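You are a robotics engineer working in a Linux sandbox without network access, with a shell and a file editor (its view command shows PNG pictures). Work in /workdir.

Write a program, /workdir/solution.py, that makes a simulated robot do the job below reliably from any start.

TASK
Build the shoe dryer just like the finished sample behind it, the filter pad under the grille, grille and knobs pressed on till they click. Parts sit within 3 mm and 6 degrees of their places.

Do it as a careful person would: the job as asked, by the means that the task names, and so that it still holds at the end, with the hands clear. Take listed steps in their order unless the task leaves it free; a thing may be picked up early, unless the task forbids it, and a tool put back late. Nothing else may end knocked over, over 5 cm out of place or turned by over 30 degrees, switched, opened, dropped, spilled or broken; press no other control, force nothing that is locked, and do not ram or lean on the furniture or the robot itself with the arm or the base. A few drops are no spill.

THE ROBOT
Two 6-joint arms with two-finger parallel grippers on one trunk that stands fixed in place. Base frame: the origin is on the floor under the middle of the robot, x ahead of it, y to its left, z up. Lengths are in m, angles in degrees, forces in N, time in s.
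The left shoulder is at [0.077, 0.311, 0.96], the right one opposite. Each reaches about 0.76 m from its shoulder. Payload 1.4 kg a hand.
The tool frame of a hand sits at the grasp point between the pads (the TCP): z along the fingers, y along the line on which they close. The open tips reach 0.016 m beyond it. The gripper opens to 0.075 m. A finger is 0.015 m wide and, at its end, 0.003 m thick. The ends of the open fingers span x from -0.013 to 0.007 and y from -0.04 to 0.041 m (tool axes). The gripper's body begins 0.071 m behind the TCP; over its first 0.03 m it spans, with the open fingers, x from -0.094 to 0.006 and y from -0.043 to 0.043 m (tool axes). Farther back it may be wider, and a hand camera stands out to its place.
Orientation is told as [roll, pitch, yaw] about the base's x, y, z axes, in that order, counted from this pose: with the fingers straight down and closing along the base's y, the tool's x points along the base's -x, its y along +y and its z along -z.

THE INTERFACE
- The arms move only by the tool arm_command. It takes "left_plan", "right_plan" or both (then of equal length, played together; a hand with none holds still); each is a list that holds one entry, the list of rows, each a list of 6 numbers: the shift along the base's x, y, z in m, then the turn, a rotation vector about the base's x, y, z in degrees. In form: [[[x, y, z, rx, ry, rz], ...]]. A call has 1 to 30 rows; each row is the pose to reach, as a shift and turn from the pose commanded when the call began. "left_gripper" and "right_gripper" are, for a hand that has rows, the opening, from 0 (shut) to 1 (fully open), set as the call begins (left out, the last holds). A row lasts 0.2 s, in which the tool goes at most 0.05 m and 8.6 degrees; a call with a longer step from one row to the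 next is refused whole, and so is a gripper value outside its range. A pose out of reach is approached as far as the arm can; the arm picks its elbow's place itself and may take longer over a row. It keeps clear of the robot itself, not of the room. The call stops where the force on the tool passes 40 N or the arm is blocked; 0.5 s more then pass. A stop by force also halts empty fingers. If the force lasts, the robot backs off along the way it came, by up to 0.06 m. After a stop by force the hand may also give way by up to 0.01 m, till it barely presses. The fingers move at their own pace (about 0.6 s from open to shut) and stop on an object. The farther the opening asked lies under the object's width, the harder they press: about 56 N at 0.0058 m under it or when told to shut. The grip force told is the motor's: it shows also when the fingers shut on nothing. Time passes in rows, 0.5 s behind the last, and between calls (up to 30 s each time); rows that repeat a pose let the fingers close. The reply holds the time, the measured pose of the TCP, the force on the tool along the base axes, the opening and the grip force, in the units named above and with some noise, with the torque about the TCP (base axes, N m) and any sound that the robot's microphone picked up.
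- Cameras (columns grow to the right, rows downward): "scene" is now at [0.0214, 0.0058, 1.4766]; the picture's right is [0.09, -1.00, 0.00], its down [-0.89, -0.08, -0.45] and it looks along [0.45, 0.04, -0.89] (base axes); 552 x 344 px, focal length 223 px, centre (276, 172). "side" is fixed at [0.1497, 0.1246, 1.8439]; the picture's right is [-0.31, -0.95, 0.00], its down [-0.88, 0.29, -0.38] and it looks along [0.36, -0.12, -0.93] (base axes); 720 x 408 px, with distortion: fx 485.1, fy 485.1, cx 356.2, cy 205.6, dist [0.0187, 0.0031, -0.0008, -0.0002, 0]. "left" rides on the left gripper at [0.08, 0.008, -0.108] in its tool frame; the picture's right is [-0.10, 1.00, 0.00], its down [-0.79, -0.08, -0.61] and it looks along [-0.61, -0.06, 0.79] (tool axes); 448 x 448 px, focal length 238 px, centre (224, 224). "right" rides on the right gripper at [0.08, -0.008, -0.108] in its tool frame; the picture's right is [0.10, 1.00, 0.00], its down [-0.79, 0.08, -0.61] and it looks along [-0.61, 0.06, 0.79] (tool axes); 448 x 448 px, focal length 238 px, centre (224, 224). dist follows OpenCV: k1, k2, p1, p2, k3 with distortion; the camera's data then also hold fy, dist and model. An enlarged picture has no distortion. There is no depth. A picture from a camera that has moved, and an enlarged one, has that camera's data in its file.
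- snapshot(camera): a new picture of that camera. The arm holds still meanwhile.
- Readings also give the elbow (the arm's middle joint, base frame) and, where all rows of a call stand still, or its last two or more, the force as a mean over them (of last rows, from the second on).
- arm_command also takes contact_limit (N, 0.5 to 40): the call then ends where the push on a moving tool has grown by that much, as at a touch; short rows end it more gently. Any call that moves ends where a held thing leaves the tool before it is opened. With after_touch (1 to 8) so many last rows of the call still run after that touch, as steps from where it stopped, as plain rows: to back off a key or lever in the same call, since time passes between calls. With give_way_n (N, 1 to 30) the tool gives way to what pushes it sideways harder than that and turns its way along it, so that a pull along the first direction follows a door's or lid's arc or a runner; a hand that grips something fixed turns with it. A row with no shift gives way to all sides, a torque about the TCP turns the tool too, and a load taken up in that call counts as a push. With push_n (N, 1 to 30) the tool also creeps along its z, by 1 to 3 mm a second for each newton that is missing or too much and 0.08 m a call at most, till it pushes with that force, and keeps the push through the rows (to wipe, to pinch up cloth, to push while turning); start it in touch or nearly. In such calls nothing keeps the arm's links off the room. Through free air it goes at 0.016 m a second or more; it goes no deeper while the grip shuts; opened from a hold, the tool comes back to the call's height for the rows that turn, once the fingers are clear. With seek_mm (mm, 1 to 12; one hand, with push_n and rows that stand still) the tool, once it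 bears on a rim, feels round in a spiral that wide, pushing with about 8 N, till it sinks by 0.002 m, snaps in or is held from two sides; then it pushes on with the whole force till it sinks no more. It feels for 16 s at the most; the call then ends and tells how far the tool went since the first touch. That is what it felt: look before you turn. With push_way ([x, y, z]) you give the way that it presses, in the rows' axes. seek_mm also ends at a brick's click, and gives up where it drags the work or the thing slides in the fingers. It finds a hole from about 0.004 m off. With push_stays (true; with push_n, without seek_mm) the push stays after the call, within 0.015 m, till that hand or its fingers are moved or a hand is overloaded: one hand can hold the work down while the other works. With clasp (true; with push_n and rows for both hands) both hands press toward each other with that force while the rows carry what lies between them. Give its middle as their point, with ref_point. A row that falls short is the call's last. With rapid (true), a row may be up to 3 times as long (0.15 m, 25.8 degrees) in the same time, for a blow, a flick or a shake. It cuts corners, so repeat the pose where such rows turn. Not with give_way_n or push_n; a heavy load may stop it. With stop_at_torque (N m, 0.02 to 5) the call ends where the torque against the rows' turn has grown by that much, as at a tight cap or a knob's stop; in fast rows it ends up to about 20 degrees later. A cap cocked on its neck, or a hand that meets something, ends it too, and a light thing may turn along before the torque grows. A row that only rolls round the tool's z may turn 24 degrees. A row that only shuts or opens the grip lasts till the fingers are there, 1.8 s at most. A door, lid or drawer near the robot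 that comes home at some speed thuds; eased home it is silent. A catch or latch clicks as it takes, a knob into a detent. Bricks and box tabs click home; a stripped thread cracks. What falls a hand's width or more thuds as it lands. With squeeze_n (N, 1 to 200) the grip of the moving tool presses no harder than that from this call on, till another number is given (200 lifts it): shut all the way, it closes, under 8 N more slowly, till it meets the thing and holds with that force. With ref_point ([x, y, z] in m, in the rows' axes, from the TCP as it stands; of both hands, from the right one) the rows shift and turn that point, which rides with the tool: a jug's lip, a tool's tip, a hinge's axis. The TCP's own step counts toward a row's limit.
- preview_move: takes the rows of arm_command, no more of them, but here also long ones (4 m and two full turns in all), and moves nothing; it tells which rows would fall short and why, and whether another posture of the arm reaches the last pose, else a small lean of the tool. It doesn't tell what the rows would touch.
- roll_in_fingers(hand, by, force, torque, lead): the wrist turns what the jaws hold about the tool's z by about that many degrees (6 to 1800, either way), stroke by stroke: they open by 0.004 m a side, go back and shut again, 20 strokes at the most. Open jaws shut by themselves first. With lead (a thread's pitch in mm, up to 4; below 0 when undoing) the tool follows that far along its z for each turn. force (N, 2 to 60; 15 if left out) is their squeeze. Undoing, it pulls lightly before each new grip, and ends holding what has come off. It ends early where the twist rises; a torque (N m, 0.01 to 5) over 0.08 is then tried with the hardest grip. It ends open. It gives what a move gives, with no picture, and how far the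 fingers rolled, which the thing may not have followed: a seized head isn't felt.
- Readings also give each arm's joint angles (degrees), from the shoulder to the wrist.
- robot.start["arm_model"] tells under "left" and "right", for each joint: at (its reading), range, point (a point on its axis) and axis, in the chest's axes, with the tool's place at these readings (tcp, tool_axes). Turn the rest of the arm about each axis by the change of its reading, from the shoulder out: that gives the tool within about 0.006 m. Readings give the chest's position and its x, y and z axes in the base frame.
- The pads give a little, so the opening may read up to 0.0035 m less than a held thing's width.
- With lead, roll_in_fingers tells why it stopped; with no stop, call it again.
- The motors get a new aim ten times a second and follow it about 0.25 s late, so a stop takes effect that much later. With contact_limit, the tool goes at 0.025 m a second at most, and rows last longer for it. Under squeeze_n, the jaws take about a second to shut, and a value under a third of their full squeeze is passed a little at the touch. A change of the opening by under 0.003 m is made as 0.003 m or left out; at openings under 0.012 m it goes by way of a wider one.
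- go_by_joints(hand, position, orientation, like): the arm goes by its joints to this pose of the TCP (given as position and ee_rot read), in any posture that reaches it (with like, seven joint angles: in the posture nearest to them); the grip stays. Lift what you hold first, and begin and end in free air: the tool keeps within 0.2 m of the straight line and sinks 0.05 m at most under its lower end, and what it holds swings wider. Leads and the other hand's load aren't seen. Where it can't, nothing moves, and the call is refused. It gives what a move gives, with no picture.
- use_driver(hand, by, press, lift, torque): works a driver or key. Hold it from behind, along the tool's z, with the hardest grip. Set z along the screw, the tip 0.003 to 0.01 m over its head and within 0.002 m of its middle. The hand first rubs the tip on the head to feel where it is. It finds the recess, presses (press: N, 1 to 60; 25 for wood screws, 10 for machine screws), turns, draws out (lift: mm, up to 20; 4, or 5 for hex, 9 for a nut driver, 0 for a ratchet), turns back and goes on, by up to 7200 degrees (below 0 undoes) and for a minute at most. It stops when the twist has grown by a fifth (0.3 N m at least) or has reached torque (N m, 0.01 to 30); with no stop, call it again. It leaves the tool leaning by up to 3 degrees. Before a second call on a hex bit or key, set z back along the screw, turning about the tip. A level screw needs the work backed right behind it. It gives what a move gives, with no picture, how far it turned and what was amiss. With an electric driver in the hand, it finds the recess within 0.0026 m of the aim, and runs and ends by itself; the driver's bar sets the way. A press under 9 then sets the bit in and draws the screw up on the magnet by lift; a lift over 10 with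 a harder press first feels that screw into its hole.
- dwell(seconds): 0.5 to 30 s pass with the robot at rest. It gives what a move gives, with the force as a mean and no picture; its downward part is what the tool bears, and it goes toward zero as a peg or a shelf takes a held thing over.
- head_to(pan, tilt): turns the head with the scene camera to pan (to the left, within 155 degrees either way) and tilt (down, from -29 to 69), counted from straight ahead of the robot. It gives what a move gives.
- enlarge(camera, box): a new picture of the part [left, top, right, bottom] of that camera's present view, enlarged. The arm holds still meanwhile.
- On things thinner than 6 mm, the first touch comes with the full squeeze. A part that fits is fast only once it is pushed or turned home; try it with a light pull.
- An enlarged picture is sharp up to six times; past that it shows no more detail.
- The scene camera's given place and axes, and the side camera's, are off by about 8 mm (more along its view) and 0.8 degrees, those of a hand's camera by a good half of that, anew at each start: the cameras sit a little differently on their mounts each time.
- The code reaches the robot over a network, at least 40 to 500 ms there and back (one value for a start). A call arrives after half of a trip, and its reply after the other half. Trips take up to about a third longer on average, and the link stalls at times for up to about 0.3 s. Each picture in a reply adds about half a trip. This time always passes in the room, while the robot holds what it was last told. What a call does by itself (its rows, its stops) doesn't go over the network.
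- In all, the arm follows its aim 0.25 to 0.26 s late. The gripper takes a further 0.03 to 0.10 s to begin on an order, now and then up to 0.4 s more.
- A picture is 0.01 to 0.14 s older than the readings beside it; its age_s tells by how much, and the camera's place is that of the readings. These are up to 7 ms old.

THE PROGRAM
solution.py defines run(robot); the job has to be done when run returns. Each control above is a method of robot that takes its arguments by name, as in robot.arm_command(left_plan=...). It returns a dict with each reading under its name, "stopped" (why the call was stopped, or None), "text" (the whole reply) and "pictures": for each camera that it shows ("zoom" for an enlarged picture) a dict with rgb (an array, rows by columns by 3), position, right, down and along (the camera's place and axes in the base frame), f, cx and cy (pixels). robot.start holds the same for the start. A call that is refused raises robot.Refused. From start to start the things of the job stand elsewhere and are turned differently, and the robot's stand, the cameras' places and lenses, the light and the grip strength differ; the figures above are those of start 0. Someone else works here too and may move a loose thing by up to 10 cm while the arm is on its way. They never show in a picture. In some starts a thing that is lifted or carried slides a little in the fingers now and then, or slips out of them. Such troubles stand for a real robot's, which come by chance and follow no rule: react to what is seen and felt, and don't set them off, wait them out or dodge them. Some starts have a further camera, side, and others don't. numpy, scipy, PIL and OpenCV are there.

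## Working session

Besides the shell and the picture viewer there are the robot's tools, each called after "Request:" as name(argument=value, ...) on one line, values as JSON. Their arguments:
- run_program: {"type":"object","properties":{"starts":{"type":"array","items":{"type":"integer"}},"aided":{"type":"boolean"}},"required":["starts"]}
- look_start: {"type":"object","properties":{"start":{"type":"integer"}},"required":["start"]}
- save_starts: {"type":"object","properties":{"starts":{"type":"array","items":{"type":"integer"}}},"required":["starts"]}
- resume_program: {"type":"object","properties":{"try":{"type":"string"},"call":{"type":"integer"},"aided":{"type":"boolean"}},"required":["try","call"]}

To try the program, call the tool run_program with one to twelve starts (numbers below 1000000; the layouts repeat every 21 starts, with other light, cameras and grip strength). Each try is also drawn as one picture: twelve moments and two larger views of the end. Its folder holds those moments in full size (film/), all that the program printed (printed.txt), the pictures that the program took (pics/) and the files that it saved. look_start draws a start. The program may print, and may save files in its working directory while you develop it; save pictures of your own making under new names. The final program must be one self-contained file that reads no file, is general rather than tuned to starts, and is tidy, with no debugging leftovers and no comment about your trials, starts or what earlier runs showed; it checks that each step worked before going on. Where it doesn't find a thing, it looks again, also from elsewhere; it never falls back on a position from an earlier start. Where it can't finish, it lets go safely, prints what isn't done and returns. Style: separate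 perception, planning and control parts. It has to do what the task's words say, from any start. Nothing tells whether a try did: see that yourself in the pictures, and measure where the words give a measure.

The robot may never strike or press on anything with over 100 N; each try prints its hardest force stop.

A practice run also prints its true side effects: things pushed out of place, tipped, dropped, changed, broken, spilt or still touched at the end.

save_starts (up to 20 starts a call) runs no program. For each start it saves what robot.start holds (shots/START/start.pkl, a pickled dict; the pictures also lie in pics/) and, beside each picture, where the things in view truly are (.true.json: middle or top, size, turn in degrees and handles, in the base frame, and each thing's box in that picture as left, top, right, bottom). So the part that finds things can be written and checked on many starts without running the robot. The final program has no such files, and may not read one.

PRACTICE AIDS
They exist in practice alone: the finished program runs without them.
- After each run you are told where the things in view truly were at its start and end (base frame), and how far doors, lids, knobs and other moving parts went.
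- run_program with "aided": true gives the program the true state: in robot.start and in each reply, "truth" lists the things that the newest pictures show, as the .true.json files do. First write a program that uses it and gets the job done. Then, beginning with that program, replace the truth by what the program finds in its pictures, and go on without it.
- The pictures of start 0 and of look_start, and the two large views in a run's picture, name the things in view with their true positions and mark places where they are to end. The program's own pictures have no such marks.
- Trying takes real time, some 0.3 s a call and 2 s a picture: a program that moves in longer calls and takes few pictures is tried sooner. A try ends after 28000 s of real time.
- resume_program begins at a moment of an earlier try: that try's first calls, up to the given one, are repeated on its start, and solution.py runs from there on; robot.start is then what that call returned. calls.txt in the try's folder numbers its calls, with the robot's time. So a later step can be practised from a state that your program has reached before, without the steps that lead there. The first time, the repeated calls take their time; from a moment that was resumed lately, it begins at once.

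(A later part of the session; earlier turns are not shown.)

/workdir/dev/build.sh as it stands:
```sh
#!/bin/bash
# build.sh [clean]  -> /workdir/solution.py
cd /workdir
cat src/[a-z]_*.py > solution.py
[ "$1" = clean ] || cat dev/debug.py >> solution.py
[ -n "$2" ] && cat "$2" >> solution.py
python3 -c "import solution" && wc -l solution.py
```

```bash
cd /workdir && cat src/g_planning.py
```

```text
# ======================================================================================================
# Planning
# ======================================================================================================

PICK_GAP, RELEASE_GAP = 0.010, 0.004   # between each open finger and the part
LIFT = 0.03                            # height over the rim or the table from which a part is lowered
TIGHT, ROOMY = 0.005, 0.016            # clearances that are just enough, and comfortable
MOVE_COST = 1.0
MOST_MISSES = 10


class Obstacles:
    """Boxes round (shape, pose, trust) triples. A well known thing may be approached closer by its trust."""

    def __init__(self, things):
        self.boxes = [(T @ shift(*(solid.min(0) + solid.max(0)) / 2), np.ptp(solid, axis=0) / 2, trust)
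                      for shape, T, trust in things for solid in shape.solids]

    @classmethod
    def of(cls, scene, without=(), more=(), seated=()):
        loose = scene.loose
        parts = [(part.kind.shape, part.T, 0 if part in loose else 0.003) for part in scene.parts if part not in without]
        rough = [(shape, T, -0.01) for shape, T in [*scene.sample, (TRUNK, np.eye(4)), *more]]
        parts += [(shape, T, 0.003) for shape, T in seated]
        return cls([(TABLE, scene.base, 0.004), (BASE, scene.base, 0.004), *parts, *rough])

    def gaps(self, spheres, far=0.06):
        """Clearance from each box (columns) of each set of spheres (rows), up to `far`."""
        middles = spheres[..., :3].mean(1)
        extents = (norm(spheres[..., :3] - middles[:, None]) + spheres[..., 3]).max(1)
        gaps = np.full((len(spheres), len(self.boxes)), far)
        for k, (T, half, trust) in enumerate(self.boxes):
            into = inv(T)
            near = np.flatnonzero(norm(np.maximum(abs(apply(into, middles)) - half, 0)) < extents + far)
            beyond = abs(apply(into, spheres[near, :, :3].reshape(-1, 3))) - half
            distance = norm(np.maximum(beyond, 0)) + np.minimum(beyond.max(1), 0)
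            gaps[near, k] = np.minimum((distance.reshape(spheres[near].shape[:2]) - spheres[near, :, 3]).min(1) + trust, far)
        return gaps


def opening_for(width, gap):
    return np.minimum(width + 2 * gap, FULL_OPENING)


def backed_off(kind, T, tool, share=1.0):
    """The tool, withdrawn from a part at T until the fingers are well clear of it."""
    way = unit(np.array(UP) - tool[..., :3, 2])
    corners = apply(T, kind.shape.skin) - (tool @ shift(z=PINCH))[..., None, :3, 3]
    length = (corners * way[..., None, :]).sum(-1).max(-1) + 0.03
    out = tool.copy()
    out[..., :3, 3] += share * way * length[..., None]
    return out


def grasp_costs(kind, places, models, obstacles, grasps, seating=False, useful=True):
    """How awkward it is for each arm to take or leave a part with each grasp: an array (place, arm, grasp)."""
    grasps, widths, own = grasps
    costs = np.full((len(places), len(models), len(grasps)), np.inf)
    tools = (shift(z=kind.drop * seating) @ places)[:, None] @ grasps
    p, g = np.nonzero((tools[..., 2, 2] < -np.cos(76 * DEG)) & (abs(tools[..., 2, 1]) < 0.35) & useful)
    slack = np.array([model.slack(model.joints(tools[p, g])) for model in models])
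    p, g = p[slack.max(0) > 0], g[slack.max(0) > 0]
    lift = LIFT + (kind.entry - kind.drop) * seating
    press = 0.05 if kind.clicks and seating else 0.005
    keys = np.stack([tools[p, g], shift(z=lift) @ tools[p, g], backed_off(kind, places[p], tools[p, g]),
                     shift(z=-press) @ tools[p, g]])
    slack = np.array([model.slack(model.joints(keys)).min(0) for model in models])

    hand = hand_spheres(opening_for(widths[g], RELEASE_GAP if seating else PICK_GAP))
    gaps = obstacles.gaps(carried(keys[0], hand), ROOMY)
    keep = (slack.max(0) > DEG) & (gaps.min(1) > TIGHT)
    p, g, keys, slack, hand, gaps = p[keep], g[keep], keys[:, keep], slack[:, keep], hand[keep], gaps[keep]
    for T in (keys[1], keys[2], backed_off(kind, places[p], keys[0], 0.5)):
        gaps = np.minimum(gaps, obstacles.gaps(carried(T, hand), ROOMY))
    palm = carried(grasps[g], hand_spheres(widths[g] + 0.03))
    gaps = np.c_[gaps, Obstacles([(kind.shape, np.eye(4), 0.003)]).gaps(palm, ROOMY)]
    crowding = ((1 - gaps / ROOMY) ** 2).sum(1) * 1.5
    tilt = np.arccos(-keys[0, :, 2, 2].clip(-1, 1))
    cost = crowding + (0.5 if seating else 0.2) * (tilt / (55 * DEG)) ** 3 + own[g] / 2
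    for k, model in enumerate(models):
        fits = np.flatnonzero((slack[k] > DEG) & (gaps.min(1) > TIGHT))
        fits = fits[obstacles.gaps(model.link_spheres(model.joints(keys[0, fits])), ROOMY).min(1) > 2 * TIGHT]
        costs[p[fits], k, g[fits]] = cost[fits] + np.maximum(1 - slack[k, fits] / (22 * DEG), 0) ** 2
    return costs


def table_spots(scene):
    """Places on the table among those of the loose parts, since nothing else is known of the table's extent."""
    feet = apply(inv(scene.base), np.array([middle_of(part.kind.shape, part.T) for part in scene.parts]))
    hull = ConvexHull(np.vstack([feet[:, :2], rect(0.5, 0.3, 0)[:, :2]])).equations
    grid = np.mgrid[-0.6:0.6:0.02, -0.3:0.3:0.02].reshape(2, -1).T
    behind = (grid[:, 1] > -0.02) & (abs(grid[:, 0]) < 0.2 + grid[:, 1])
    grid = grid[((grid @ hull[:, :2].T + hull[:, 2]).max(1) < 0.005) & ~behind]
    return apply(scene.base, np.c_[grid, np.full(len(grid), -BASE_HEIGHT * MM)])


def stages(scene, part, rests, avoid, most, every_turn=False):
    """Poses at free spots of the table where a part can be left for the time being."""
    spots = scene.spots if avoid is None else scene.spots[norm((scene.spots - avoid)[:, :2]) > 0.17]
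    heights = np.array([shift(z=z) for z in (0.02, 0.07, 0.12)])
    room = Obstacles.of(scene, [part]).gaps(carried(heights, np.c_[spots, np.zeros(len(spots))]).swapaxes(0, 1), 0.12)
    room = room[:, 1:].min(1) - norm(part.kind.shape.high - part.kind.shape.middle) * 0.7
    chosen = []
    while len(chosen) < most and room.max(initial=0) > 0.025:
        chosen.append(spots[room.argmax()])
        room[norm(spots - chosen[-1]) < 0.07] = 0
    turns = rot(2, np.arange(0, 360 if every_turn or len(rests) > 1 else 360 / part.kind.turns, 15) * DEG)
    return np.array([shift(*spot) @ turn @ rest for spot in chosen for turn in turns for rest in rests]).reshape(-1, 4, 4)


@dataclass
class Move:
    """One arm takes a part and leaves it at `place`, which is in its seat or, without one, on the table."""
    cost: float
    part: Part = None
    arm: int = 0
    grasp: np.ndarray = None
    width: float = 0.0
    place: np.ndarray = None
    seat: Seat = None
    skewed: bool = False


def first_move(scene, models, part, seat, ignoring=(), avoid=None, skewed=False):
    """The first move of the cheapest series that takes a part to a seat or, without one, to a free spot."""
    kind, obstacles = part.kind, Obstacles.of(scene, [part, *ignoring])
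    grasps = kind.skewed_grasps if skewed else kind.grasps
    start = grasp_costs(kind, part.T[None], models, obstacles, grasps)[0] + MOVE_COST
    places, to_go = np.empty((0, 4, 4)), np.empty((0,) + start.shape)
    if seat:
        places = scene.base @ seat.place @ kind.twins
        to_go = grasp_costs(kind, places, models, obstacles, grasps, seating=True)
    if not np.isfinite(start).any() or (seat and not np.isfinite(to_go).any()):
        return Move(np.inf)
    seated = len(places)
    if not seat or (start + to_go).min() > start.min() + to_go.min() + MOVE_COST:
        upright = (part.T @ kind.twins)[:, 2, 2].max() > 0.9
        halts = stages(scene, part, kind.rests[:1] if upright else kind.rests, avoid, 16 if upright else 8)
        useful = np.isfinite(np.r_[start[None], to_go]).any((0, 1)) | (not upright)
        onward = halting = grasp_costs(kind, halts, models, obstacles, grasps, useful=useful)
        if seat:
            onward = np.full_like(halting, np.inf)
            for _ in range(3):
                held = np.concatenate([to_go, onward]).min(0)
                onward = halting + MOVE_COST + (halting + held).min((1, 2), keepdims=True)
        places, to_go = np.concatenate([places, halts]), np.concatenate([to_go, onward])
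    total = start + to_go
    if not np.isfinite(total).any():
        return Move(np.inf)
    p, arm, g = np.unravel_index(total.argmin(), total.shape)
    return Move(total.min(), part, arm, grasps[0][g], grasps[1][g], places[p], seat if p < seated else None, skewed)


def clearing_move(scene, models, part, seat=None, depth=2):
    """A move that takes something out of the way of a part's move."""
    for spot in [part.T[:3, 3]] + ([(scene.base @ seat.place)[:3, 3]] if seat else []):
        near = sorted((other for other in scene.loose if other is not part and norm(other.T[:3, 3] - spot) < 0.22),
                      key=lambda other: norm(other.T[:3, 3] - spot))
        if not (near and first_move(scene, models, part, seat, ignoring=near).part):
            continue
        for other in near:
            if first_move(scene, models, part, seat, ignoring=[o for o in near if o is not other]).part:
                near = [o for o in near if o is not other]
        for other in near:
            move = first_move(scene, models, other, None, avoid=spot)
            if not move.part and depth > 1:
                move = clearing_move(scene, models, other, depth=depth - 1)
            if move.part:
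                return move
    return Move(np.inf)


def rescue_move(scene, models, move):
    """A move that fetches a part which the given move would wall in."""
    now = Obstacles.of(scene, scene.loose)
    then = Obstacles.of(scene, scene.loose, seated=[(move.part.kind.shape, move.place)])
    for part in scene.loose:
        if part is not move.part and norm(part.T[:3, 3] - move.place[:3, 3]) < 0.3:
            before, after = (grasp_costs(part.kind, part.T[None], models, obstacles, part.kind.grasps).min()
                             for obstacles in (now, then))
            if after > before + 0.6:
                rescue = first_move(scene, models, part, None)
                rescue = rescue if rescue.part else clearing_move(scene, models, part)
                if rescue.part:
                    return rescue
    return Move(np.inf)


def next_move(scene, models):
    """The next move: seats are filled in their order, as far as the parts are known and can be got at."""
    for seat in scene.seats:
        parts = [part for part in scene.loose if part.kind is seat.kind and seat.ready]
        parts = parts if scene.misses[seat.kind] < MOST_MISSES else []
        moves = (first_move(scene, models, part, seat) for part in parts)
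        move = min(moves, key=lambda move: move.cost, default=Move(np.inf))
        for part in parts:
            move = move if move.part else clearing_move(scene, models, part, seat)
            if not move.part and not first_move(scene, models, part, None).part:
                move = first_move(scene, models, part, None, skewed=True)
        if move.seat:
            rescue = rescue_move(scene, models, move)
            return rescue if rescue.part else move
        if move.part:
            return move
    return None


def parked(model, outward=75, lean=-5):
    """Joint angles of an arm that is folded up and swung aside."""
    return np.array([np.clip(model.ahead / DEG + model.side * outward, -140, 140), lean, -5 - lean, 80, 0, 0]) * DEG


def hidden_by_arm(model, q, points, eye):
    things = model.things(q, FULL_OPENING)
    return np.any([hidden(apply(inv(T), points), (inv(T) @ eye)[:3, 3], shape) for shape, T in things], axis=0)


def out_of_sight(model, points, eye, swings=(75, 95)):
    """The parked pose in which an arm hides the fewest of the points from the eye."""
    poses = [parked(model, outward, lean) for lean in (-5, 15, 30) for outward in swings]
    return min(poses, key=lambda q: hidden_by_arm(model, q, points, eye).sum())


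def viewpoints(model, target, obstacles, most):
    """Joint angles, as varied as can be, from which the hand's camera sees a point from a safe distance."""
    x, y = target[:2] - shoulder_of(model.side)[:2, 3]
    for distances in ((0.24, 0.3), (0.38, 0.46)):
        cameras = [shift(*target) @ rot(2, np.arctan2(y, x) + around * DEG) @ rot(1, np.pi - slant * DEG) @ shift(z=-distance)
                   @ rot(2, (90 + roll) * DEG) @ rot(0, -12 * DEG)
                   for around in range(-60, 61, 20) for slant in (25, 40, 55) for distance in distances for roll in (-35, 0, 35)]
        q = model.joints_at(np.array(cameras))
        q = q[model.slack(q) > 12 * DEG]
        spheres = np.concatenate([carried(model.tool(q), hand_spheres(FULL_OPENING)), model.link_spheres(q)], -2)
        q = q[obstacles.gaps(spheres).min(1) > 0.05]
        if len(q) >= most:
            break
    chosen = [q[norm(q - q.mean(0)).argmin()]] if len(q) else []
    while 0 < len(chosen) < min(most, len(q)):
        chosen.append(q[norm(q[:, None] - chosen).min(1).argmax()])
    return chosen


def levelled(kind, T, level):
    """The nearest pose to T in which a part rests on a level top."""
    ups = np.array([(rest @ twin)[2, :3] for rest in kind.rests for twin in kind.twins]) @ T[:3, :3].T
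    T = moved(T, np.r_[0, 0, 0, turn_between(ups[ups[:, 2].argmax()], UP)])
    return shift(z=level - apply(T, kind.shape.points)[:, 2].min()) @ T


def squared(hold, grasp, skewed):
    """A part's pose in the tool's frame once the closing fingers have centred it and turned it square to them."""
    if skewed:
        return hold
    pinch = hold @ grasp @ shift(z=PINCH)
    centred = moved(pinch, np.r_[0, -pinch[1, 3], 0, turn_between(pinch[:3, 1], (0, 1, 0))])
    return centred @ inv(pinch) @ hold


def is_near(T, goal, length, degrees, round_part=False):
    step = difference(T, goal)
    return norm(step[:3]) < length and norm(step[3:6 - round_part]) < degrees * DEG


def resting_place(scene, model, kind, hold, width, tool):
    """The easiest place on the table to leave a part that is held in this way."""
    places = stages(scene, Part(kind, tool @ hold), kind.rests, None, 16, every_turn=True)
    grasp = (inv(hold)[None], np.array([width]), np.zeros(1))
    costs = grasp_costs(kind, places, [model], Obstacles.of(scene), grasp).ravel()
    costs += norm(places[:, :3, 3] - tool[:3, 3]) + 2 * (places[:, 2, 2] < 0.9)
    return places[costs.argmin()] if np.isfinite(costs).any() else None


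def laden(kind, hold, opening):
    """Spheres of a hand with a part in it."""
    skin = apply(hold, kind.shape.skin)
    return np.vstack([hand_spheres(opening), np.c_[skin, np.zeros(len(skin))]])


def way_length(model, a, b):
    tools = model.tool(np.linspace(a, b, 5))
    return norm(np.diff(tools[..., :3, 3], axis=0)).sum(0) + 0.1 * abs(a - b).max(-1)


def route(model, start, goal, body, obstacles, margins=(0.03, 0.018, 0.009, 0.002)):
    """Joint angles to pass through from start to goal. `body` is spheres in the tool's frame."""
    ends = np.array([start, goal])
    raised = [shift(z=up) @ model.tool(ends) @ shift(z=-back) for up in (0, 0.04, 0.09, 0.16) for back in (0, 0.05, 0.11)]
    folded = [[q[0], lean * DEG, elbow * DEG, 50 * DEG, q[4] * keep, q[5] * keep]
              for q in ends for lean, elbow in ((0, 0), (25, -35)) for keep in (0, 1)]
    vias = np.vstack([model.joints(np.concatenate(raised[1:])), folded])
    nodes = np.vstack([ends, vias[model.slack(vias) > 0]])

    def clearance(q):
        spheres = np.concatenate([carried(model.tool(q), body), model.link_spheres(q)], -2)
        return obstacles.gaps(spheres).min(1)

    at_ends, tips = clearance(ends), model.tool(ends)[:, :3, 3]
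    lengths = way_length(model, *np.broadcast_arrays(nodes[:, None], nodes[None]))
    for margin in margins:
        weights, checked = lengths + 0.02, set()
        while True:
            _, before = dijkstra(weights, indices=0, return_predecessors=True)
            if before[1] < 0:
                break
            path = [1]
            while path[0] != 0:
                path.insert(0, before[path[0]])
            for a, b in set(zip(path, path[1:])) - checked:
                q = np.linspace(nodes[a], nodes[b], int(lengths[a, b] / 0.008) + 2)
                away = norm(model.tool(q)[:, None, :3, 3] - tips)
                if (clearance(q) < np.minimum(margin, (at_ends - 0.001 + 8 * margin * away).min(1))).any():
                    weights[a, b] = np.inf
                    break
                checked.add((a, b))
            else:
                return nodes[path]
    return None
```

```bash
cd /workdir && cat src/h_control.py
```

```text
# ======================================================================================================
# Control
# ======================================================================================================


class Setback(Exception):
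    """A step didn't work out. The builder looks at the table anew and goes on from there."""


class Arm:
    """Moves one arm to true poses. Its joints stick, so exact moves begin with a fading shake (`settle`)."""

    SHAKE = np.outer([1.3, -1.15, 1, -0.85, 0.7, -0.55, 0.4, -0.25, 0, 0], [0.45, 0.7, 0.7, 0.8, 0.8, 0.8]) * DEG
    LIMITS = np.array([[-147, -87, -72, -88, -88, -118], [147, 117, 84, 88, 88, 118]]) * DEG

    def __init__(self, link, hand, model):
        self.link, self.hand, self.model = link, hand, model
        self.command = link.tool(hand)   # as it would be read
        self.clicked = False

    @property
    def q(self):
        return solve(self.model.side, self.command)

    @property
    def aim(self):
        return self.model.tool(self.q)

    @property
    def tool(self):
        return self.model.tool(self.link.joints(self.hand))

    @property
    def opening(self):
        return self.link.opening(self.hand)

    @property
    def push(self):
        return self.link.reply[self.hand + "_ft_force"][2]

    def send(self, qs, **options):
        poses = chain(self.model.side, np.clip(qs, *self.LIMITS))[-1]
        for first in range(0, len(poses), 30):
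            rows = [(difference(self.command, T) / spread(1000, 1)).tolist() for T in poses[first:first + 30]]
            reply = self.link.call("arm_command", **{self.hand + "_plan": [rows]}, **options)
            self.command = poses[first:first + 30][-1]
            self.clicked |= bool(re.search(r"heard:.*(snap|click)", reply["text"]))
            if reply["stopped"]:
                self.command = self.link.tool(self.hand)
                raise Setback(reply["stopped"])

    def follow(self, path, pace=0.03):
        """Goes through joint angles, easing in and out, by at most `pace` a row."""
        path, rows = np.vstack([self.q, path]), []
        for start, end in zip(path, path[1:]):
            dense = np.linspace(start, end, 40)
            tools = self.model.tool(dense)
            turns = Rotation.from_matrix(tools[1:, :3, :3] @ tools[:-1, :3, :3].swapaxes(1, 2)).magnitude()
            effort = np.r_[0, np.cumsum(np.maximum(norm(np.diff(tools[:, :3, 3], axis=0)) / pace, turns / (6.5 * DEG)) + 1e-9)]
            count = int(np.ceil(effort[-1]))
            steps = np.r_[0.5, np.ones(count - 1), 0.5, 0.2]
            marks = np.cumsum(steps) / steps.sum() * effort[-1]
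            rows.append(start + np.interp(marks, effort, np.linspace(0, 1, 40))[:, None] * (end - start))
        self.send(np.vstack(rows))

    def glide(self, T, pace=0.008):
        """Goes to a true pose in a straight line."""
        start = self.aim
        step = difference(start, T)
        count = int(max(norm(step[:3]) / pace, norm(step[3:]) / (3 * DEG))) + 1
        self.send(self.model.joints(np.array([moved(start, step * min(k / count, 1)) for k in range(1, count + 2)])))

    def settle(self):
        """Shakes the friction out of the joints; where the arm then rests counts as commanded."""
        self.send(self.q + self.SHAKE)
        self.command = self.link.tool(self.hand)

    def open(self, width):
        self.send([self.q] * 2, **{self.hand + "_gripper": float(min(width / FULL_OPENING, 1))})

    def shut(self, squeeze):
        self.send([self.q] * 6, squeeze_n=squeeze, **{self.hand + "_gripper": 0.0})


@dataclass
class Load:
    """A part in a hand."""
    arm: Arm
    kind: Kind
    hold: np.ndarray   # its pose in the tool's frame
    width: float

    def check(self):
        if self.arm.opening < 0.6 * self.width - 0.002:
            raise Setback(f"the {self.kind.name} has left the fingers")


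class Builder:
    def __init__(self, robot):
        self.link = Link(robot)
        self.eyes = Eyes(self.link)
        self.arms = {hand: Arm(self.link, hand, model) for hand, model in self.eyes.models.items()}
        self.rests = {hand: parked(model) for hand, model in self.eyes.models.items()}
        self.working, self.load, self.unseen = [], None, []

    @property
    def scene(self):
        return self.eyes.scene

    # ---- getting about

    def obstacles(self, arm):
        other = [thing for hand in SIDES if hand != arm.hand for thing in self.eyes.arm_things(hand)]
        return Obstacles.of(self.scene, more=other)

    def travel(self, arm, q):
        if abs(q - arm.q).max() < 1.5 * DEG:
            return
        load = self.load if self.load and self.load.arm is arm else None
        body = laden(load.kind, load.hold, arm.opening) if load else hand_spheres(arm.opening)
        path = route(arm.model, arm.q, q, body, self.obstacles(arm)) if self.scene else [arm.q, q]
        if path is None:
            raise Setback("no clear way for the arm")
        arm.follow(path[1:], 0.028 if load else 0.038)
        if load:
            load.check()

    def park(self):
        for hand, arm in self.arms.items():
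            self.travel(arm, self.rests[hand])

    # ---- getting to know the table

    def prepare(self):
        self.park()
        pan, tilt = self.link.reply["head pan, tilt"]
        for turn in (0, 0, 35, -35, 70, -70):
            if turn:
                self.eyes.aim_head(pan + turn, tilt)
            if self.eyes.discover():
                break
        else:
            raise Setback("the base and its sample aren't in sight")
        for hand, arm in self.arms.items():
            self.rests[hand] = out_of_sight(arm.model, self.work_points(), self.eyes.head_pose)
        self.park()
        self.eyes.survey()
        self.look_past_arms()
        for arm in self.arms.values():
            if self.calibrate(arm):
                self.working.append(arm)
        self.look_by_hand()
        self.scene.spots = table_spots(self.scene)

    def work_points(self):
        x, y = np.mgrid[-0.5:0.51:0.025, -0.2:0.21:0.025].reshape(2, -1)
        return apply(self.scene.base, np.c_[x, y, np.full(len(x), -0.04)])

    def calibrate(self, arm):
        seen = 0
        for q in viewpoints(arm.model, self.scene.base[:3, 3], self.obstacles(arm), 11):
            if seen < 7:
                self.travel(arm, q)
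                arm.settle()
                seen += self.eyes.calibrate(arm.hand)
        self.park()
        return seen >= 3

    def look_past_arms(self):
        """Looks for missing parts where the parked arms hide the table."""
        points, eye = self.work_points(), self.eyes.head_pose
        for arm in self.arms.values():
            behind = points[hidden_by_arm(arm.model, arm.q, points, eye)]
            if self.scene.missing() and len(behind):
                self.travel(arm, out_of_sight(arm.model, behind, eye, swings=(95, 40, 0, -30)))
                self.eyes.survey()
                self.park()

    def look_by_hand(self):
        """Looks for missing parts with the hands' cameras."""
        for x, y in itertools.product((0, -0.2, 0.2, -0.4, 0.4), (0.12, -0.1)):
            target = apply(self.scene.base, np.array([[x, y, -0.04]]))[0]
            for arm in sorted(self.working, key=lambda arm: norm(shoulder_of(arm.model.side)[:3, 3] - target))[:1]:
                for q in viewpoints(arm.model, target, self.obstacles(arm), 2) if self.scene.missing() else ():
                    self.travel(arm, q)
                    self.eyes.search_by_hand(arm.hand)
                self.park()

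    # ---- handling one part

    def pick(self, arm, move):
        part, kind, scene = move.part, move.part.kind, self.scene
        opening = opening_for(move.width, PICK_GAP)
        gap = (opening - move.width) / 2
        arm.open(opening)
        self.travel(arm, arm.model.joints(backed_off(kind, part.T, part.T @ move.grasp)))
        arm.settle()
        self.confirm(arm, part, 0.015)

        # With little room beside the fingers, they are lined up just over the part first.
        over = shift(z=0.013 if gap < 0.005 else 0)
        tolerance = np.array([0.0025, min(0.0025, gap / 3), 0.002])
        aim = over @ part.T @ move.grasp
        for attempt in range(6):
            arm.glide(aim)
            self.confirm(arm, part, 0.006)
            error = difference(arm.tool, over @ part.T @ move.grasp)
            if (abs(error[:3] @ aim[:3, :3]) < tolerance * (1 + attempt / 5)).all() and norm(error[3:]) < 4 * DEG:
                break
            aim = moved(aim, error)
            if norm(error[:2]) > 0.002 or gap < 0.005:
                arm.glide(backed_off(kind, part.T, aim), 0.015)
                arm.settle()
        else:
            raise Setback(f"the fingers don't get round the {kind.name}")
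        if gap < 0.005:
            arm.glide(inv(over) @ aim, 0.004)

        hold = inv(arm.tool) @ part.T
        arm.shut(kind.squeeze)
        least = 0.4 * move.width if move.skewed else move.width - 0.006
        if not least < arm.opening < move.width + 0.004:
            if arm.opening < 0.005:
                self.eyes.phantoms += [(kind.shape, part.T)] * any(T is part.T for T in self.unseen)
            raise Setback(f"the {kind.name} isn't in the fingers as planned")
        scene.remove(part)
        self.load = load = Load(arm, kind, squared(hold, move.grasp, move.skewed), arm.opening)
        sunk = max(scene.base[2, 3] - part.T[2, 3], 0) * (abs((inv(scene.base) @ part.T)[:2, 3] / BASE.high[:2]).max() < 1)
        arm.glide(shift(z=LIFT + sunk) @ arm.aim)
        load.check()
        hold = self.eyes.hold_of(arm.hand, kind, load.hold, range(-45, 46, 9) if move.skewed else (0,))
        load.hold = load.hold if hold is None else hold

    def confirm(self, arm, part, reach):
        """Updates a part's pose from the hand's camera. One that only the head can see is taken on its word."""
        T = self.eyes.part_on_table(arm.hand, part, reach)
        if T is None and any(norm(difference(part.T, earlier)[:3]) < 0.006 for earlier in self.unseen):
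            self.unseen.append(part.T)
        elif T is None:
            self.unseen.append(part.T)
            raise Setback(f"the {part.kind.name} isn't where it was")
        else:
            step, part.T = difference(part.T, T), T
            if norm(step[:3]) > 0.012 or norm(step[3:]) > 20 * DEG:
                raise Setback(f"the {part.kind.name} stands otherwise than planned")

    def put_down(self, place):
        """Stands the load on the table, with the tool posed about as for `place`."""
        load, scene = self.load, self.scene
        arm, kind = load.arm, load.kind
        T = levelled(kind, place, scene.level)
        self.travel(arm, arm.model.joints(shift(z=LIFT) @ T @ inv(load.hold)))
        arm.settle()
        hold = self.eyes.hold_of(arm.hand, kind, load.hold)
        load.check()
        load.hold = load.hold if hold is None else hold
        T = levelled(kind, arm.tool @ load.hold, scene.level)
        arm.glide(shift(z=0.008) @ T @ inv(load.hold))
        arm.glide(shift(z=-0.007) @ T @ inv(load.hold), 0.004)
        self.release(levelled(kind, arm.tool @ load.hold, scene.level), PICK_GAP)

    def release(self, T, gap):
        load, arm = self.load, self.load.arm
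        part = Part(load.kind, T)
        arm.open(opening_for(load.width + 0.001, gap))
        self.load = None
        self.scene.parts.append(part)
        arm.glide(backed_off(load.kind, T, arm.aim), 0.008)
        return part

    def sight(self, seat, learn=False):
        """The load's pose and the pose that it is to have in the seat."""
        load = self.load
        load.check()
        seen = self.eyes.at_seat(load.arm.hand, load.kind, seat, hold=load.hold, learn=learn)
        if seen is None:
            raise Setback(f"the {load.kind.name} can't be made out in the fingers")
        T, goal, load.hold = seen
        return T, goal

    def line_up(self, seat, offset):
        """Brings the load just over its seat's rim, the same way each time, till the cameras find it in line.

        Returns how high over its seat it then is.
        """
        arm, kind = self.load.arm, self.load.kind
        arm.settle()
        T, goal = self.sight(seat, learn=True)
        over = shift(*offset, kind.entry + 0.004)
        aim = over @ goal @ inv(T) @ arm.tool
        for attempt in range(7):
            if arm.model.slack(arm.model.joints(aim)) < -3 * DEG:
                break
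            arm.glide(shift(z=0.018) @ aim, 0.012)
            arm.settle()
            arm.glide(aim, 0.005)
            T, goal = self.sight(seat)
            error = difference(T, over @ goal)
            error[5] *= kind.turns <= 2
            askew = norm(error[3:]) > (1.3 + 0.3 * attempt) * DEG
            if norm(error[:2]) < (0.45 + 0.1 * attempt) * MM and abs(error[2]) < 0.003 and not askew:
                return T[2, 3] - goal[2, 3]
            error[3:] *= askew or attempt == 0
            aim = moved(T, error) @ inv(T) @ aim
        raise Setback(f"the {kind.name} can't be lined up with its seat")

    def lower(self, height):
        """Lowers the load into its seat and presses as hard as it takes. Tells whether it went all the way."""
        arm, kind = self.load.arm, self.load.kind
        top, start, way = arm.aim, arm.tool[2, 3], height - kind.drop
        arm.clicked = False
        if kind.drop:
            arm.glide(shift(z=-way - 0.002) @ top, 0.004)
            return start - arm.tool[2, 3] > way - 0.004
        for beyond in (0.01, 0.022, 0.035, 0.048, 0.06, 0.07, 0.08, 0.09, 0.1, 0.11):
            arm.glide(shift(z=-way - beyond) @ top, 0.004)
            left = way - (start - arm.tool[2, 3])
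            stuck_on_rim = left > kind.entry - 0.003 > 0 and beyond > 0.02
            done = arm.clicked if kind.clicks else left < 0.0015
            if done or stuck_on_rim or arm.push > (34 if kind.clicks else 16):
                break
        arm.glide(shift(z=arm.tool[2, 3] - start - 0.005) @ top, 0.015)
        return done or not (kind.clicks or stuck_on_rim)

    def insert(self, seat, place):
        load, scene = self.load, self.scene
        arm, kind = load.arm, load.kind
        self.travel(arm, arm.model.joints(shift(z=kind.entry + LIFT - kind.drop) @ place @ inv(load.hold)))
        for offset in np.array([(0, 0), (0, 0), (1, 0), (-1, 0), (0, 1), (0, -1)]) * 1.2 * MM:
            went_in = self.lower(self.line_up(seat, offset))
            T, goal = self.sight(seat)
            if went_in and is_near(shift(z=-kind.drop) @ T, goal, 0.003 + kind.drop / 3, 5):
                break
            arm.glide(shift(z=goal[2, 3] + kind.entry + 0.02 - T[2, 3]) @ arm.aim)
        else:
            raise Setback(f"the {kind.name} doesn't go home")
        part = self.release(goal, RELEASE_GAP)
        seen = self.eyes.at_seat(arm.hand, kind, seat, T=part.T)
        if seen and not is_near(seen[0], seen[1], 0.0028, 5.5, kind.turns > 2) and not kind.clicks:
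            part.T = seen[0]
            raise Setback(f"the {kind.name} doesn't sit right")
        seat.part = part

    def carry_out(self, move):
        arm = self.working[move.arm]
        self.pick(arm, move)
        if move.seat:
            self.insert(move.seat, move.place)
        else:
            self.put_down(move.place @ move.grasp @ self.load.hold)

    def recover(self):
        """Gets the hands empty and clear after a setback."""
        load = self.load
        if load and load.arm.opening > 0.6 * load.width - 0.002:
            load.arm.glide(shift(z=LIFT) @ load.arm.aim)
            self.put_down(resting_place(self.scene, load.arm.model, load.kind, load.hold, load.width, load.arm.tool))
        self.load = None
        for hand, arm in self.arms.items():
            if arm.aim[2, 3] < self.scene.level + 0.2:
                arm.open(arm.opening + 0.012)
                arm.glide(shift(*0.04 * unit(np.array(UP) - arm.aim[:3, 2])) @ arm.aim)

    # ---- the whole job

    def build(self):
        self.prepare()
        fruitless = 0
        for _ in range(60):
            if not self.scene.open_seats or not self.working or fruitless == 2:
                return
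            move = next_move(self.scene, [arm.model for arm in self.working])
            fruitless = 0 if move else fruitless + 1
            known = len(self.scene.missing())
            try:
                if move:
                    self.carry_out(move)
            except Setback as setback:
                print(f"Trying again: {setback}.")
                self.scene.misses[move.part.kind] += 1
                self.recover()
            self.park()
            self.eyes.survey()
            if not move or len(self.scene.missing()) > known:
                self.look_past_arms()
                self.look_by_hand()

    def finish(self):
        """Lets go of what is still held, takes the hands away and tells what isn't done."""
        for step in (self.recover, self.park) if self.scene else ():
            try:
                step()
            except (Setback, self.link.robot.Refused) as problem:
                print(f"Could not clear the hands: {problem}.")
        if not self.scene:
            print("Not done: nothing is assembled.")
        elif self.scene.open_seats:
            print("Not done: " + ", ".join(seat.kind.name for seat in self.scene.open_seats) + ".")
        else:
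            print("The shoe dryer is built.")


def run(robot):
    builder = Builder(robot)
    try:
        builder.build()
    except (Setback, robot.Refused) as problem:
        print(f"Stopping: {problem}.")
    finally:
        builder.finish()
```

```bash
cd /workdir && dev/build.sh && ls runs
```

```text
2153 solution.py
002_start1
003_start0
004_start0
005_start0
006_start0
007_start0
008_start0
009_start0
010_start0
011_start0
012_start0
013_start0
014_start0
014_start3
015_start1
015_start12
015_start13
015_start15
015_start16
015_start18
015_start24
```

Request:
run_program(starts=[0], aided=true)

```text
start 0: the program ran to its end; ended at 2240 s after 1394 calls; force stops 0; side effects: none; picture: runs/016_start0/film.png
truly, at the start (base frame, m): long duct middle [0.531, 0.485, 0.807], turned 52.0 degrees; long duct middle [0.343, -0.328, 0.807], turned -67.0 degrees; short duct middle [0.517, 0.231, 0.787], turned -39.0 degrees; short duct middle [0.558, -0.366, 0.787], turned 82.0 degrees; shoe nozzle middle [0.549, -0.191, 0.763], turned 82.0 degrees; shoe nozzle middle [0.576, 0.348, 0.763], turned 89.0 degrees; mitten nozzle middle [0.627, 0.24, 0.769], turned 59.0 degrees; mitten nozzle middle [0.472, -0.196, 0.769], turned 73.0 degrees; filter pad middle [0.395, -0.033, 0.749], turned -42.0 degrees; cedar block middle [0.61, -0.271, 0.762], turned 17.0 degrees; filter grille middle [0.384, 0.065, 0.746], turned -172.0 degrees; heat knob middle [0.375, 0.139, 0.749], turned -58.0 degrees; timer knob middle [0.339, -0.163, 0.749], turned -98.0 degrees
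truly, at the end (base frame, m): long duct middle [0.55, 0.123, 0.837], turned 90.0 degrees; long duct middle [0.55, 0.061, 0.837], turned -90.0 degrees; short duct middle [0.55, -0.063, 0.817], turned 90.0 degrees; short duct middle [0.55, -0.001, 0.817], turned 90.0 degrees; shoe nozzle middle [0.54, 0.061, 0.913], turned -90.0 degrees; shoe nozzle middle [0.54, 0.123, 0.913], turned -90.0 degrees; mitten nozzle middle [0.551, -0.062, 0.879], turned 90.0 degrees; mitten nozzle middle [0.551, 0.0, 0.879], turned 90.0 degrees; filter pad middle [0.488, 0.1, 0.779], turned 90.0 degrees; cedar block middle [0.488, 0.03, 0.792], turned 89.0 degrees; filter grille middle [0.488, 0.1, 0.796], turned 90.0 degrees; heat knob middle [0.488, -0.018, 0.8], turned -160.0 degrees; timer knob middle [0.488, -0.068, 0.8], turned -172.0 degrees
    seat 0.84 [-1.2 -0.6 16.1  0.1 -0.  -0.2] dhold [-0.  0.  0.  0.] est-true [ 1.1 -0.2 -0.1] yaw -90.0 tilt 0
[1306]    seat 0.84 [ 0.1  1.3 18.6  0.1  0.3 -0.1] dhold [ 0.  -0.   0.   0.1] est-true [ 0.4 -0.4  0.5] yaw -90.0 tilt 0
[1312]    seat 0.83 [-0.2 -0.1 17.4  0.3  0.1  0.2] dhold [ 0.   0.  -0.  -0.1] est-true [ 1.2 -0.9  0.3] yaw -90.0 tilt 0
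[1314]    lower 17.4 25:17.1/5N 20:16.8/0N True [ 2.7 -0.3]
[1317]    seat 0.80 [ 0.8 -0.5  1.   0.1 -2.  -0.2] dhold [ 0.  -0.  -0.1 -0.1] est-true [ 1.1 -0.2 -0.2] yaw -90.0 tilt 1
[1322]    left 0.56 [ 2.3 -0.1 -2.8  0.2  7.2  0.3] dhold False est-true [ 4.9  0.1 -1.8] yaw -90.0 tilt 0
Trying again: the shoe nozzle doesn't sit right.
[1327] == shoe nozzle left seat cost 1.4 w 34 tilt 33>40 from [543.7  73.1 890.6] to [541.5  73.7 893.4] t=2143 real=1561
[1331]    look 0.71 moved [-4.4  0.3  1.9 -0.2 -1.7  0.1] est-true [-0.2  0.5 -0.1] yaw -90.0 tilt 0 tool err 
[1333]    look 0.64 moved [ 4.2  1.3 -0.7  0.  -0.8  0.7] est-true [ 3.7  1.7 -1. ] yaw -90.0 tilt 0 tool err [ 4.3  3.7 -1.4  0.3 -0.9  1. ]
[1337]    look 0.60 moved [-4.5 -1.1 -0.8 -0.2  0.9 -2.1] est-true [-0.4  1.  -1.7] yaw -90.0 tilt 0 tool err [-5.  -1.3 -5.8 -0.3  1.7 -2.3]
[1341]    look 0.63 moved [ 1.4  0.6  0.4 -0.1 -0.5  1.3] est-true [ 0.8  1.5 -1.3] yaw -90.0 tilt 0 tool err [ 2.8  0.7  1.2 -0.3 -0.7  1.1]
[1344]    hold 0.46/0.84 [-2.1 -0.6 -2.4 -0.5 -5.   0. ] w 0.0333
[1349]    seat 0.80 [-2.4  0.8 40.8  0.3  0.3  0.5] dhold [-0.2  0.   0.2  0.1] est-true [ 0.8 -0.9 -0.2] yaw -90.0 tilt 0
[1355]    seat 0.81 [-1.  -0.1 24.3  0.1 -0.3  0.2] dhold [ 0.   0.  -0.   0.1] est-true [ 0.7 -0.7  0.1] yaw -90.0 tilt 0
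[1361]    seat 0.80 [-0.3  0.1 11.1  0.3  0.2 -0.2] dhold [-0. -0.  0. -0.] est-true [ 0.7 -0.3  0.2] yaw -91.0 tilt 1
[1367]    seat 0.83 [ 1.5  1.5 16.7  0.5  0.7  0. ] dhold [-0.1  0.   0.1  0. ] est-true [ 0.7 -0.1  0.6] yaw -91.0 tilt 1
[1373]    seat 0.80 [-0.6 -2.2 15.9  0.1  0.2  0. ] dhold [-0.1  0.1  0.1  0.1] est-true [ 1.1 -0.7 -0.2] yaw -91.0 tilt 0
[1379]    seat 0.81 [ 0.1  0.7 20.   0.3  0.3  0. ] dhold [ 0.1 -0.  -0.1 -0. ] est-true [ 0.9 -0.9 -0.1] yaw -91.0 tilt 0
[1381]    lower 20.0 29:20.4/3N 24:20.2/2N True [ 3.1 -1. ]
[1384]    seat 0.77 [ 2.5  0.2  1.2 -0.2 -1.9 -0.4] dhold [ 0.   0.  -0.1 -0.2] est-true [ 0.7 -0.5 -0.1] yaw -91.0 tilt 1
[1389]    left 0.84 [ 0.9 -0.   0.2 -0.1  0.3 -0.1] dhold False est-true [ 0.7 -0.7  0.1] yaw -90.0 tilt 0
[1394] end t=2238 real=1632
The shoe dryer is built.
```

View /workdir/runs/016_start0/film.png

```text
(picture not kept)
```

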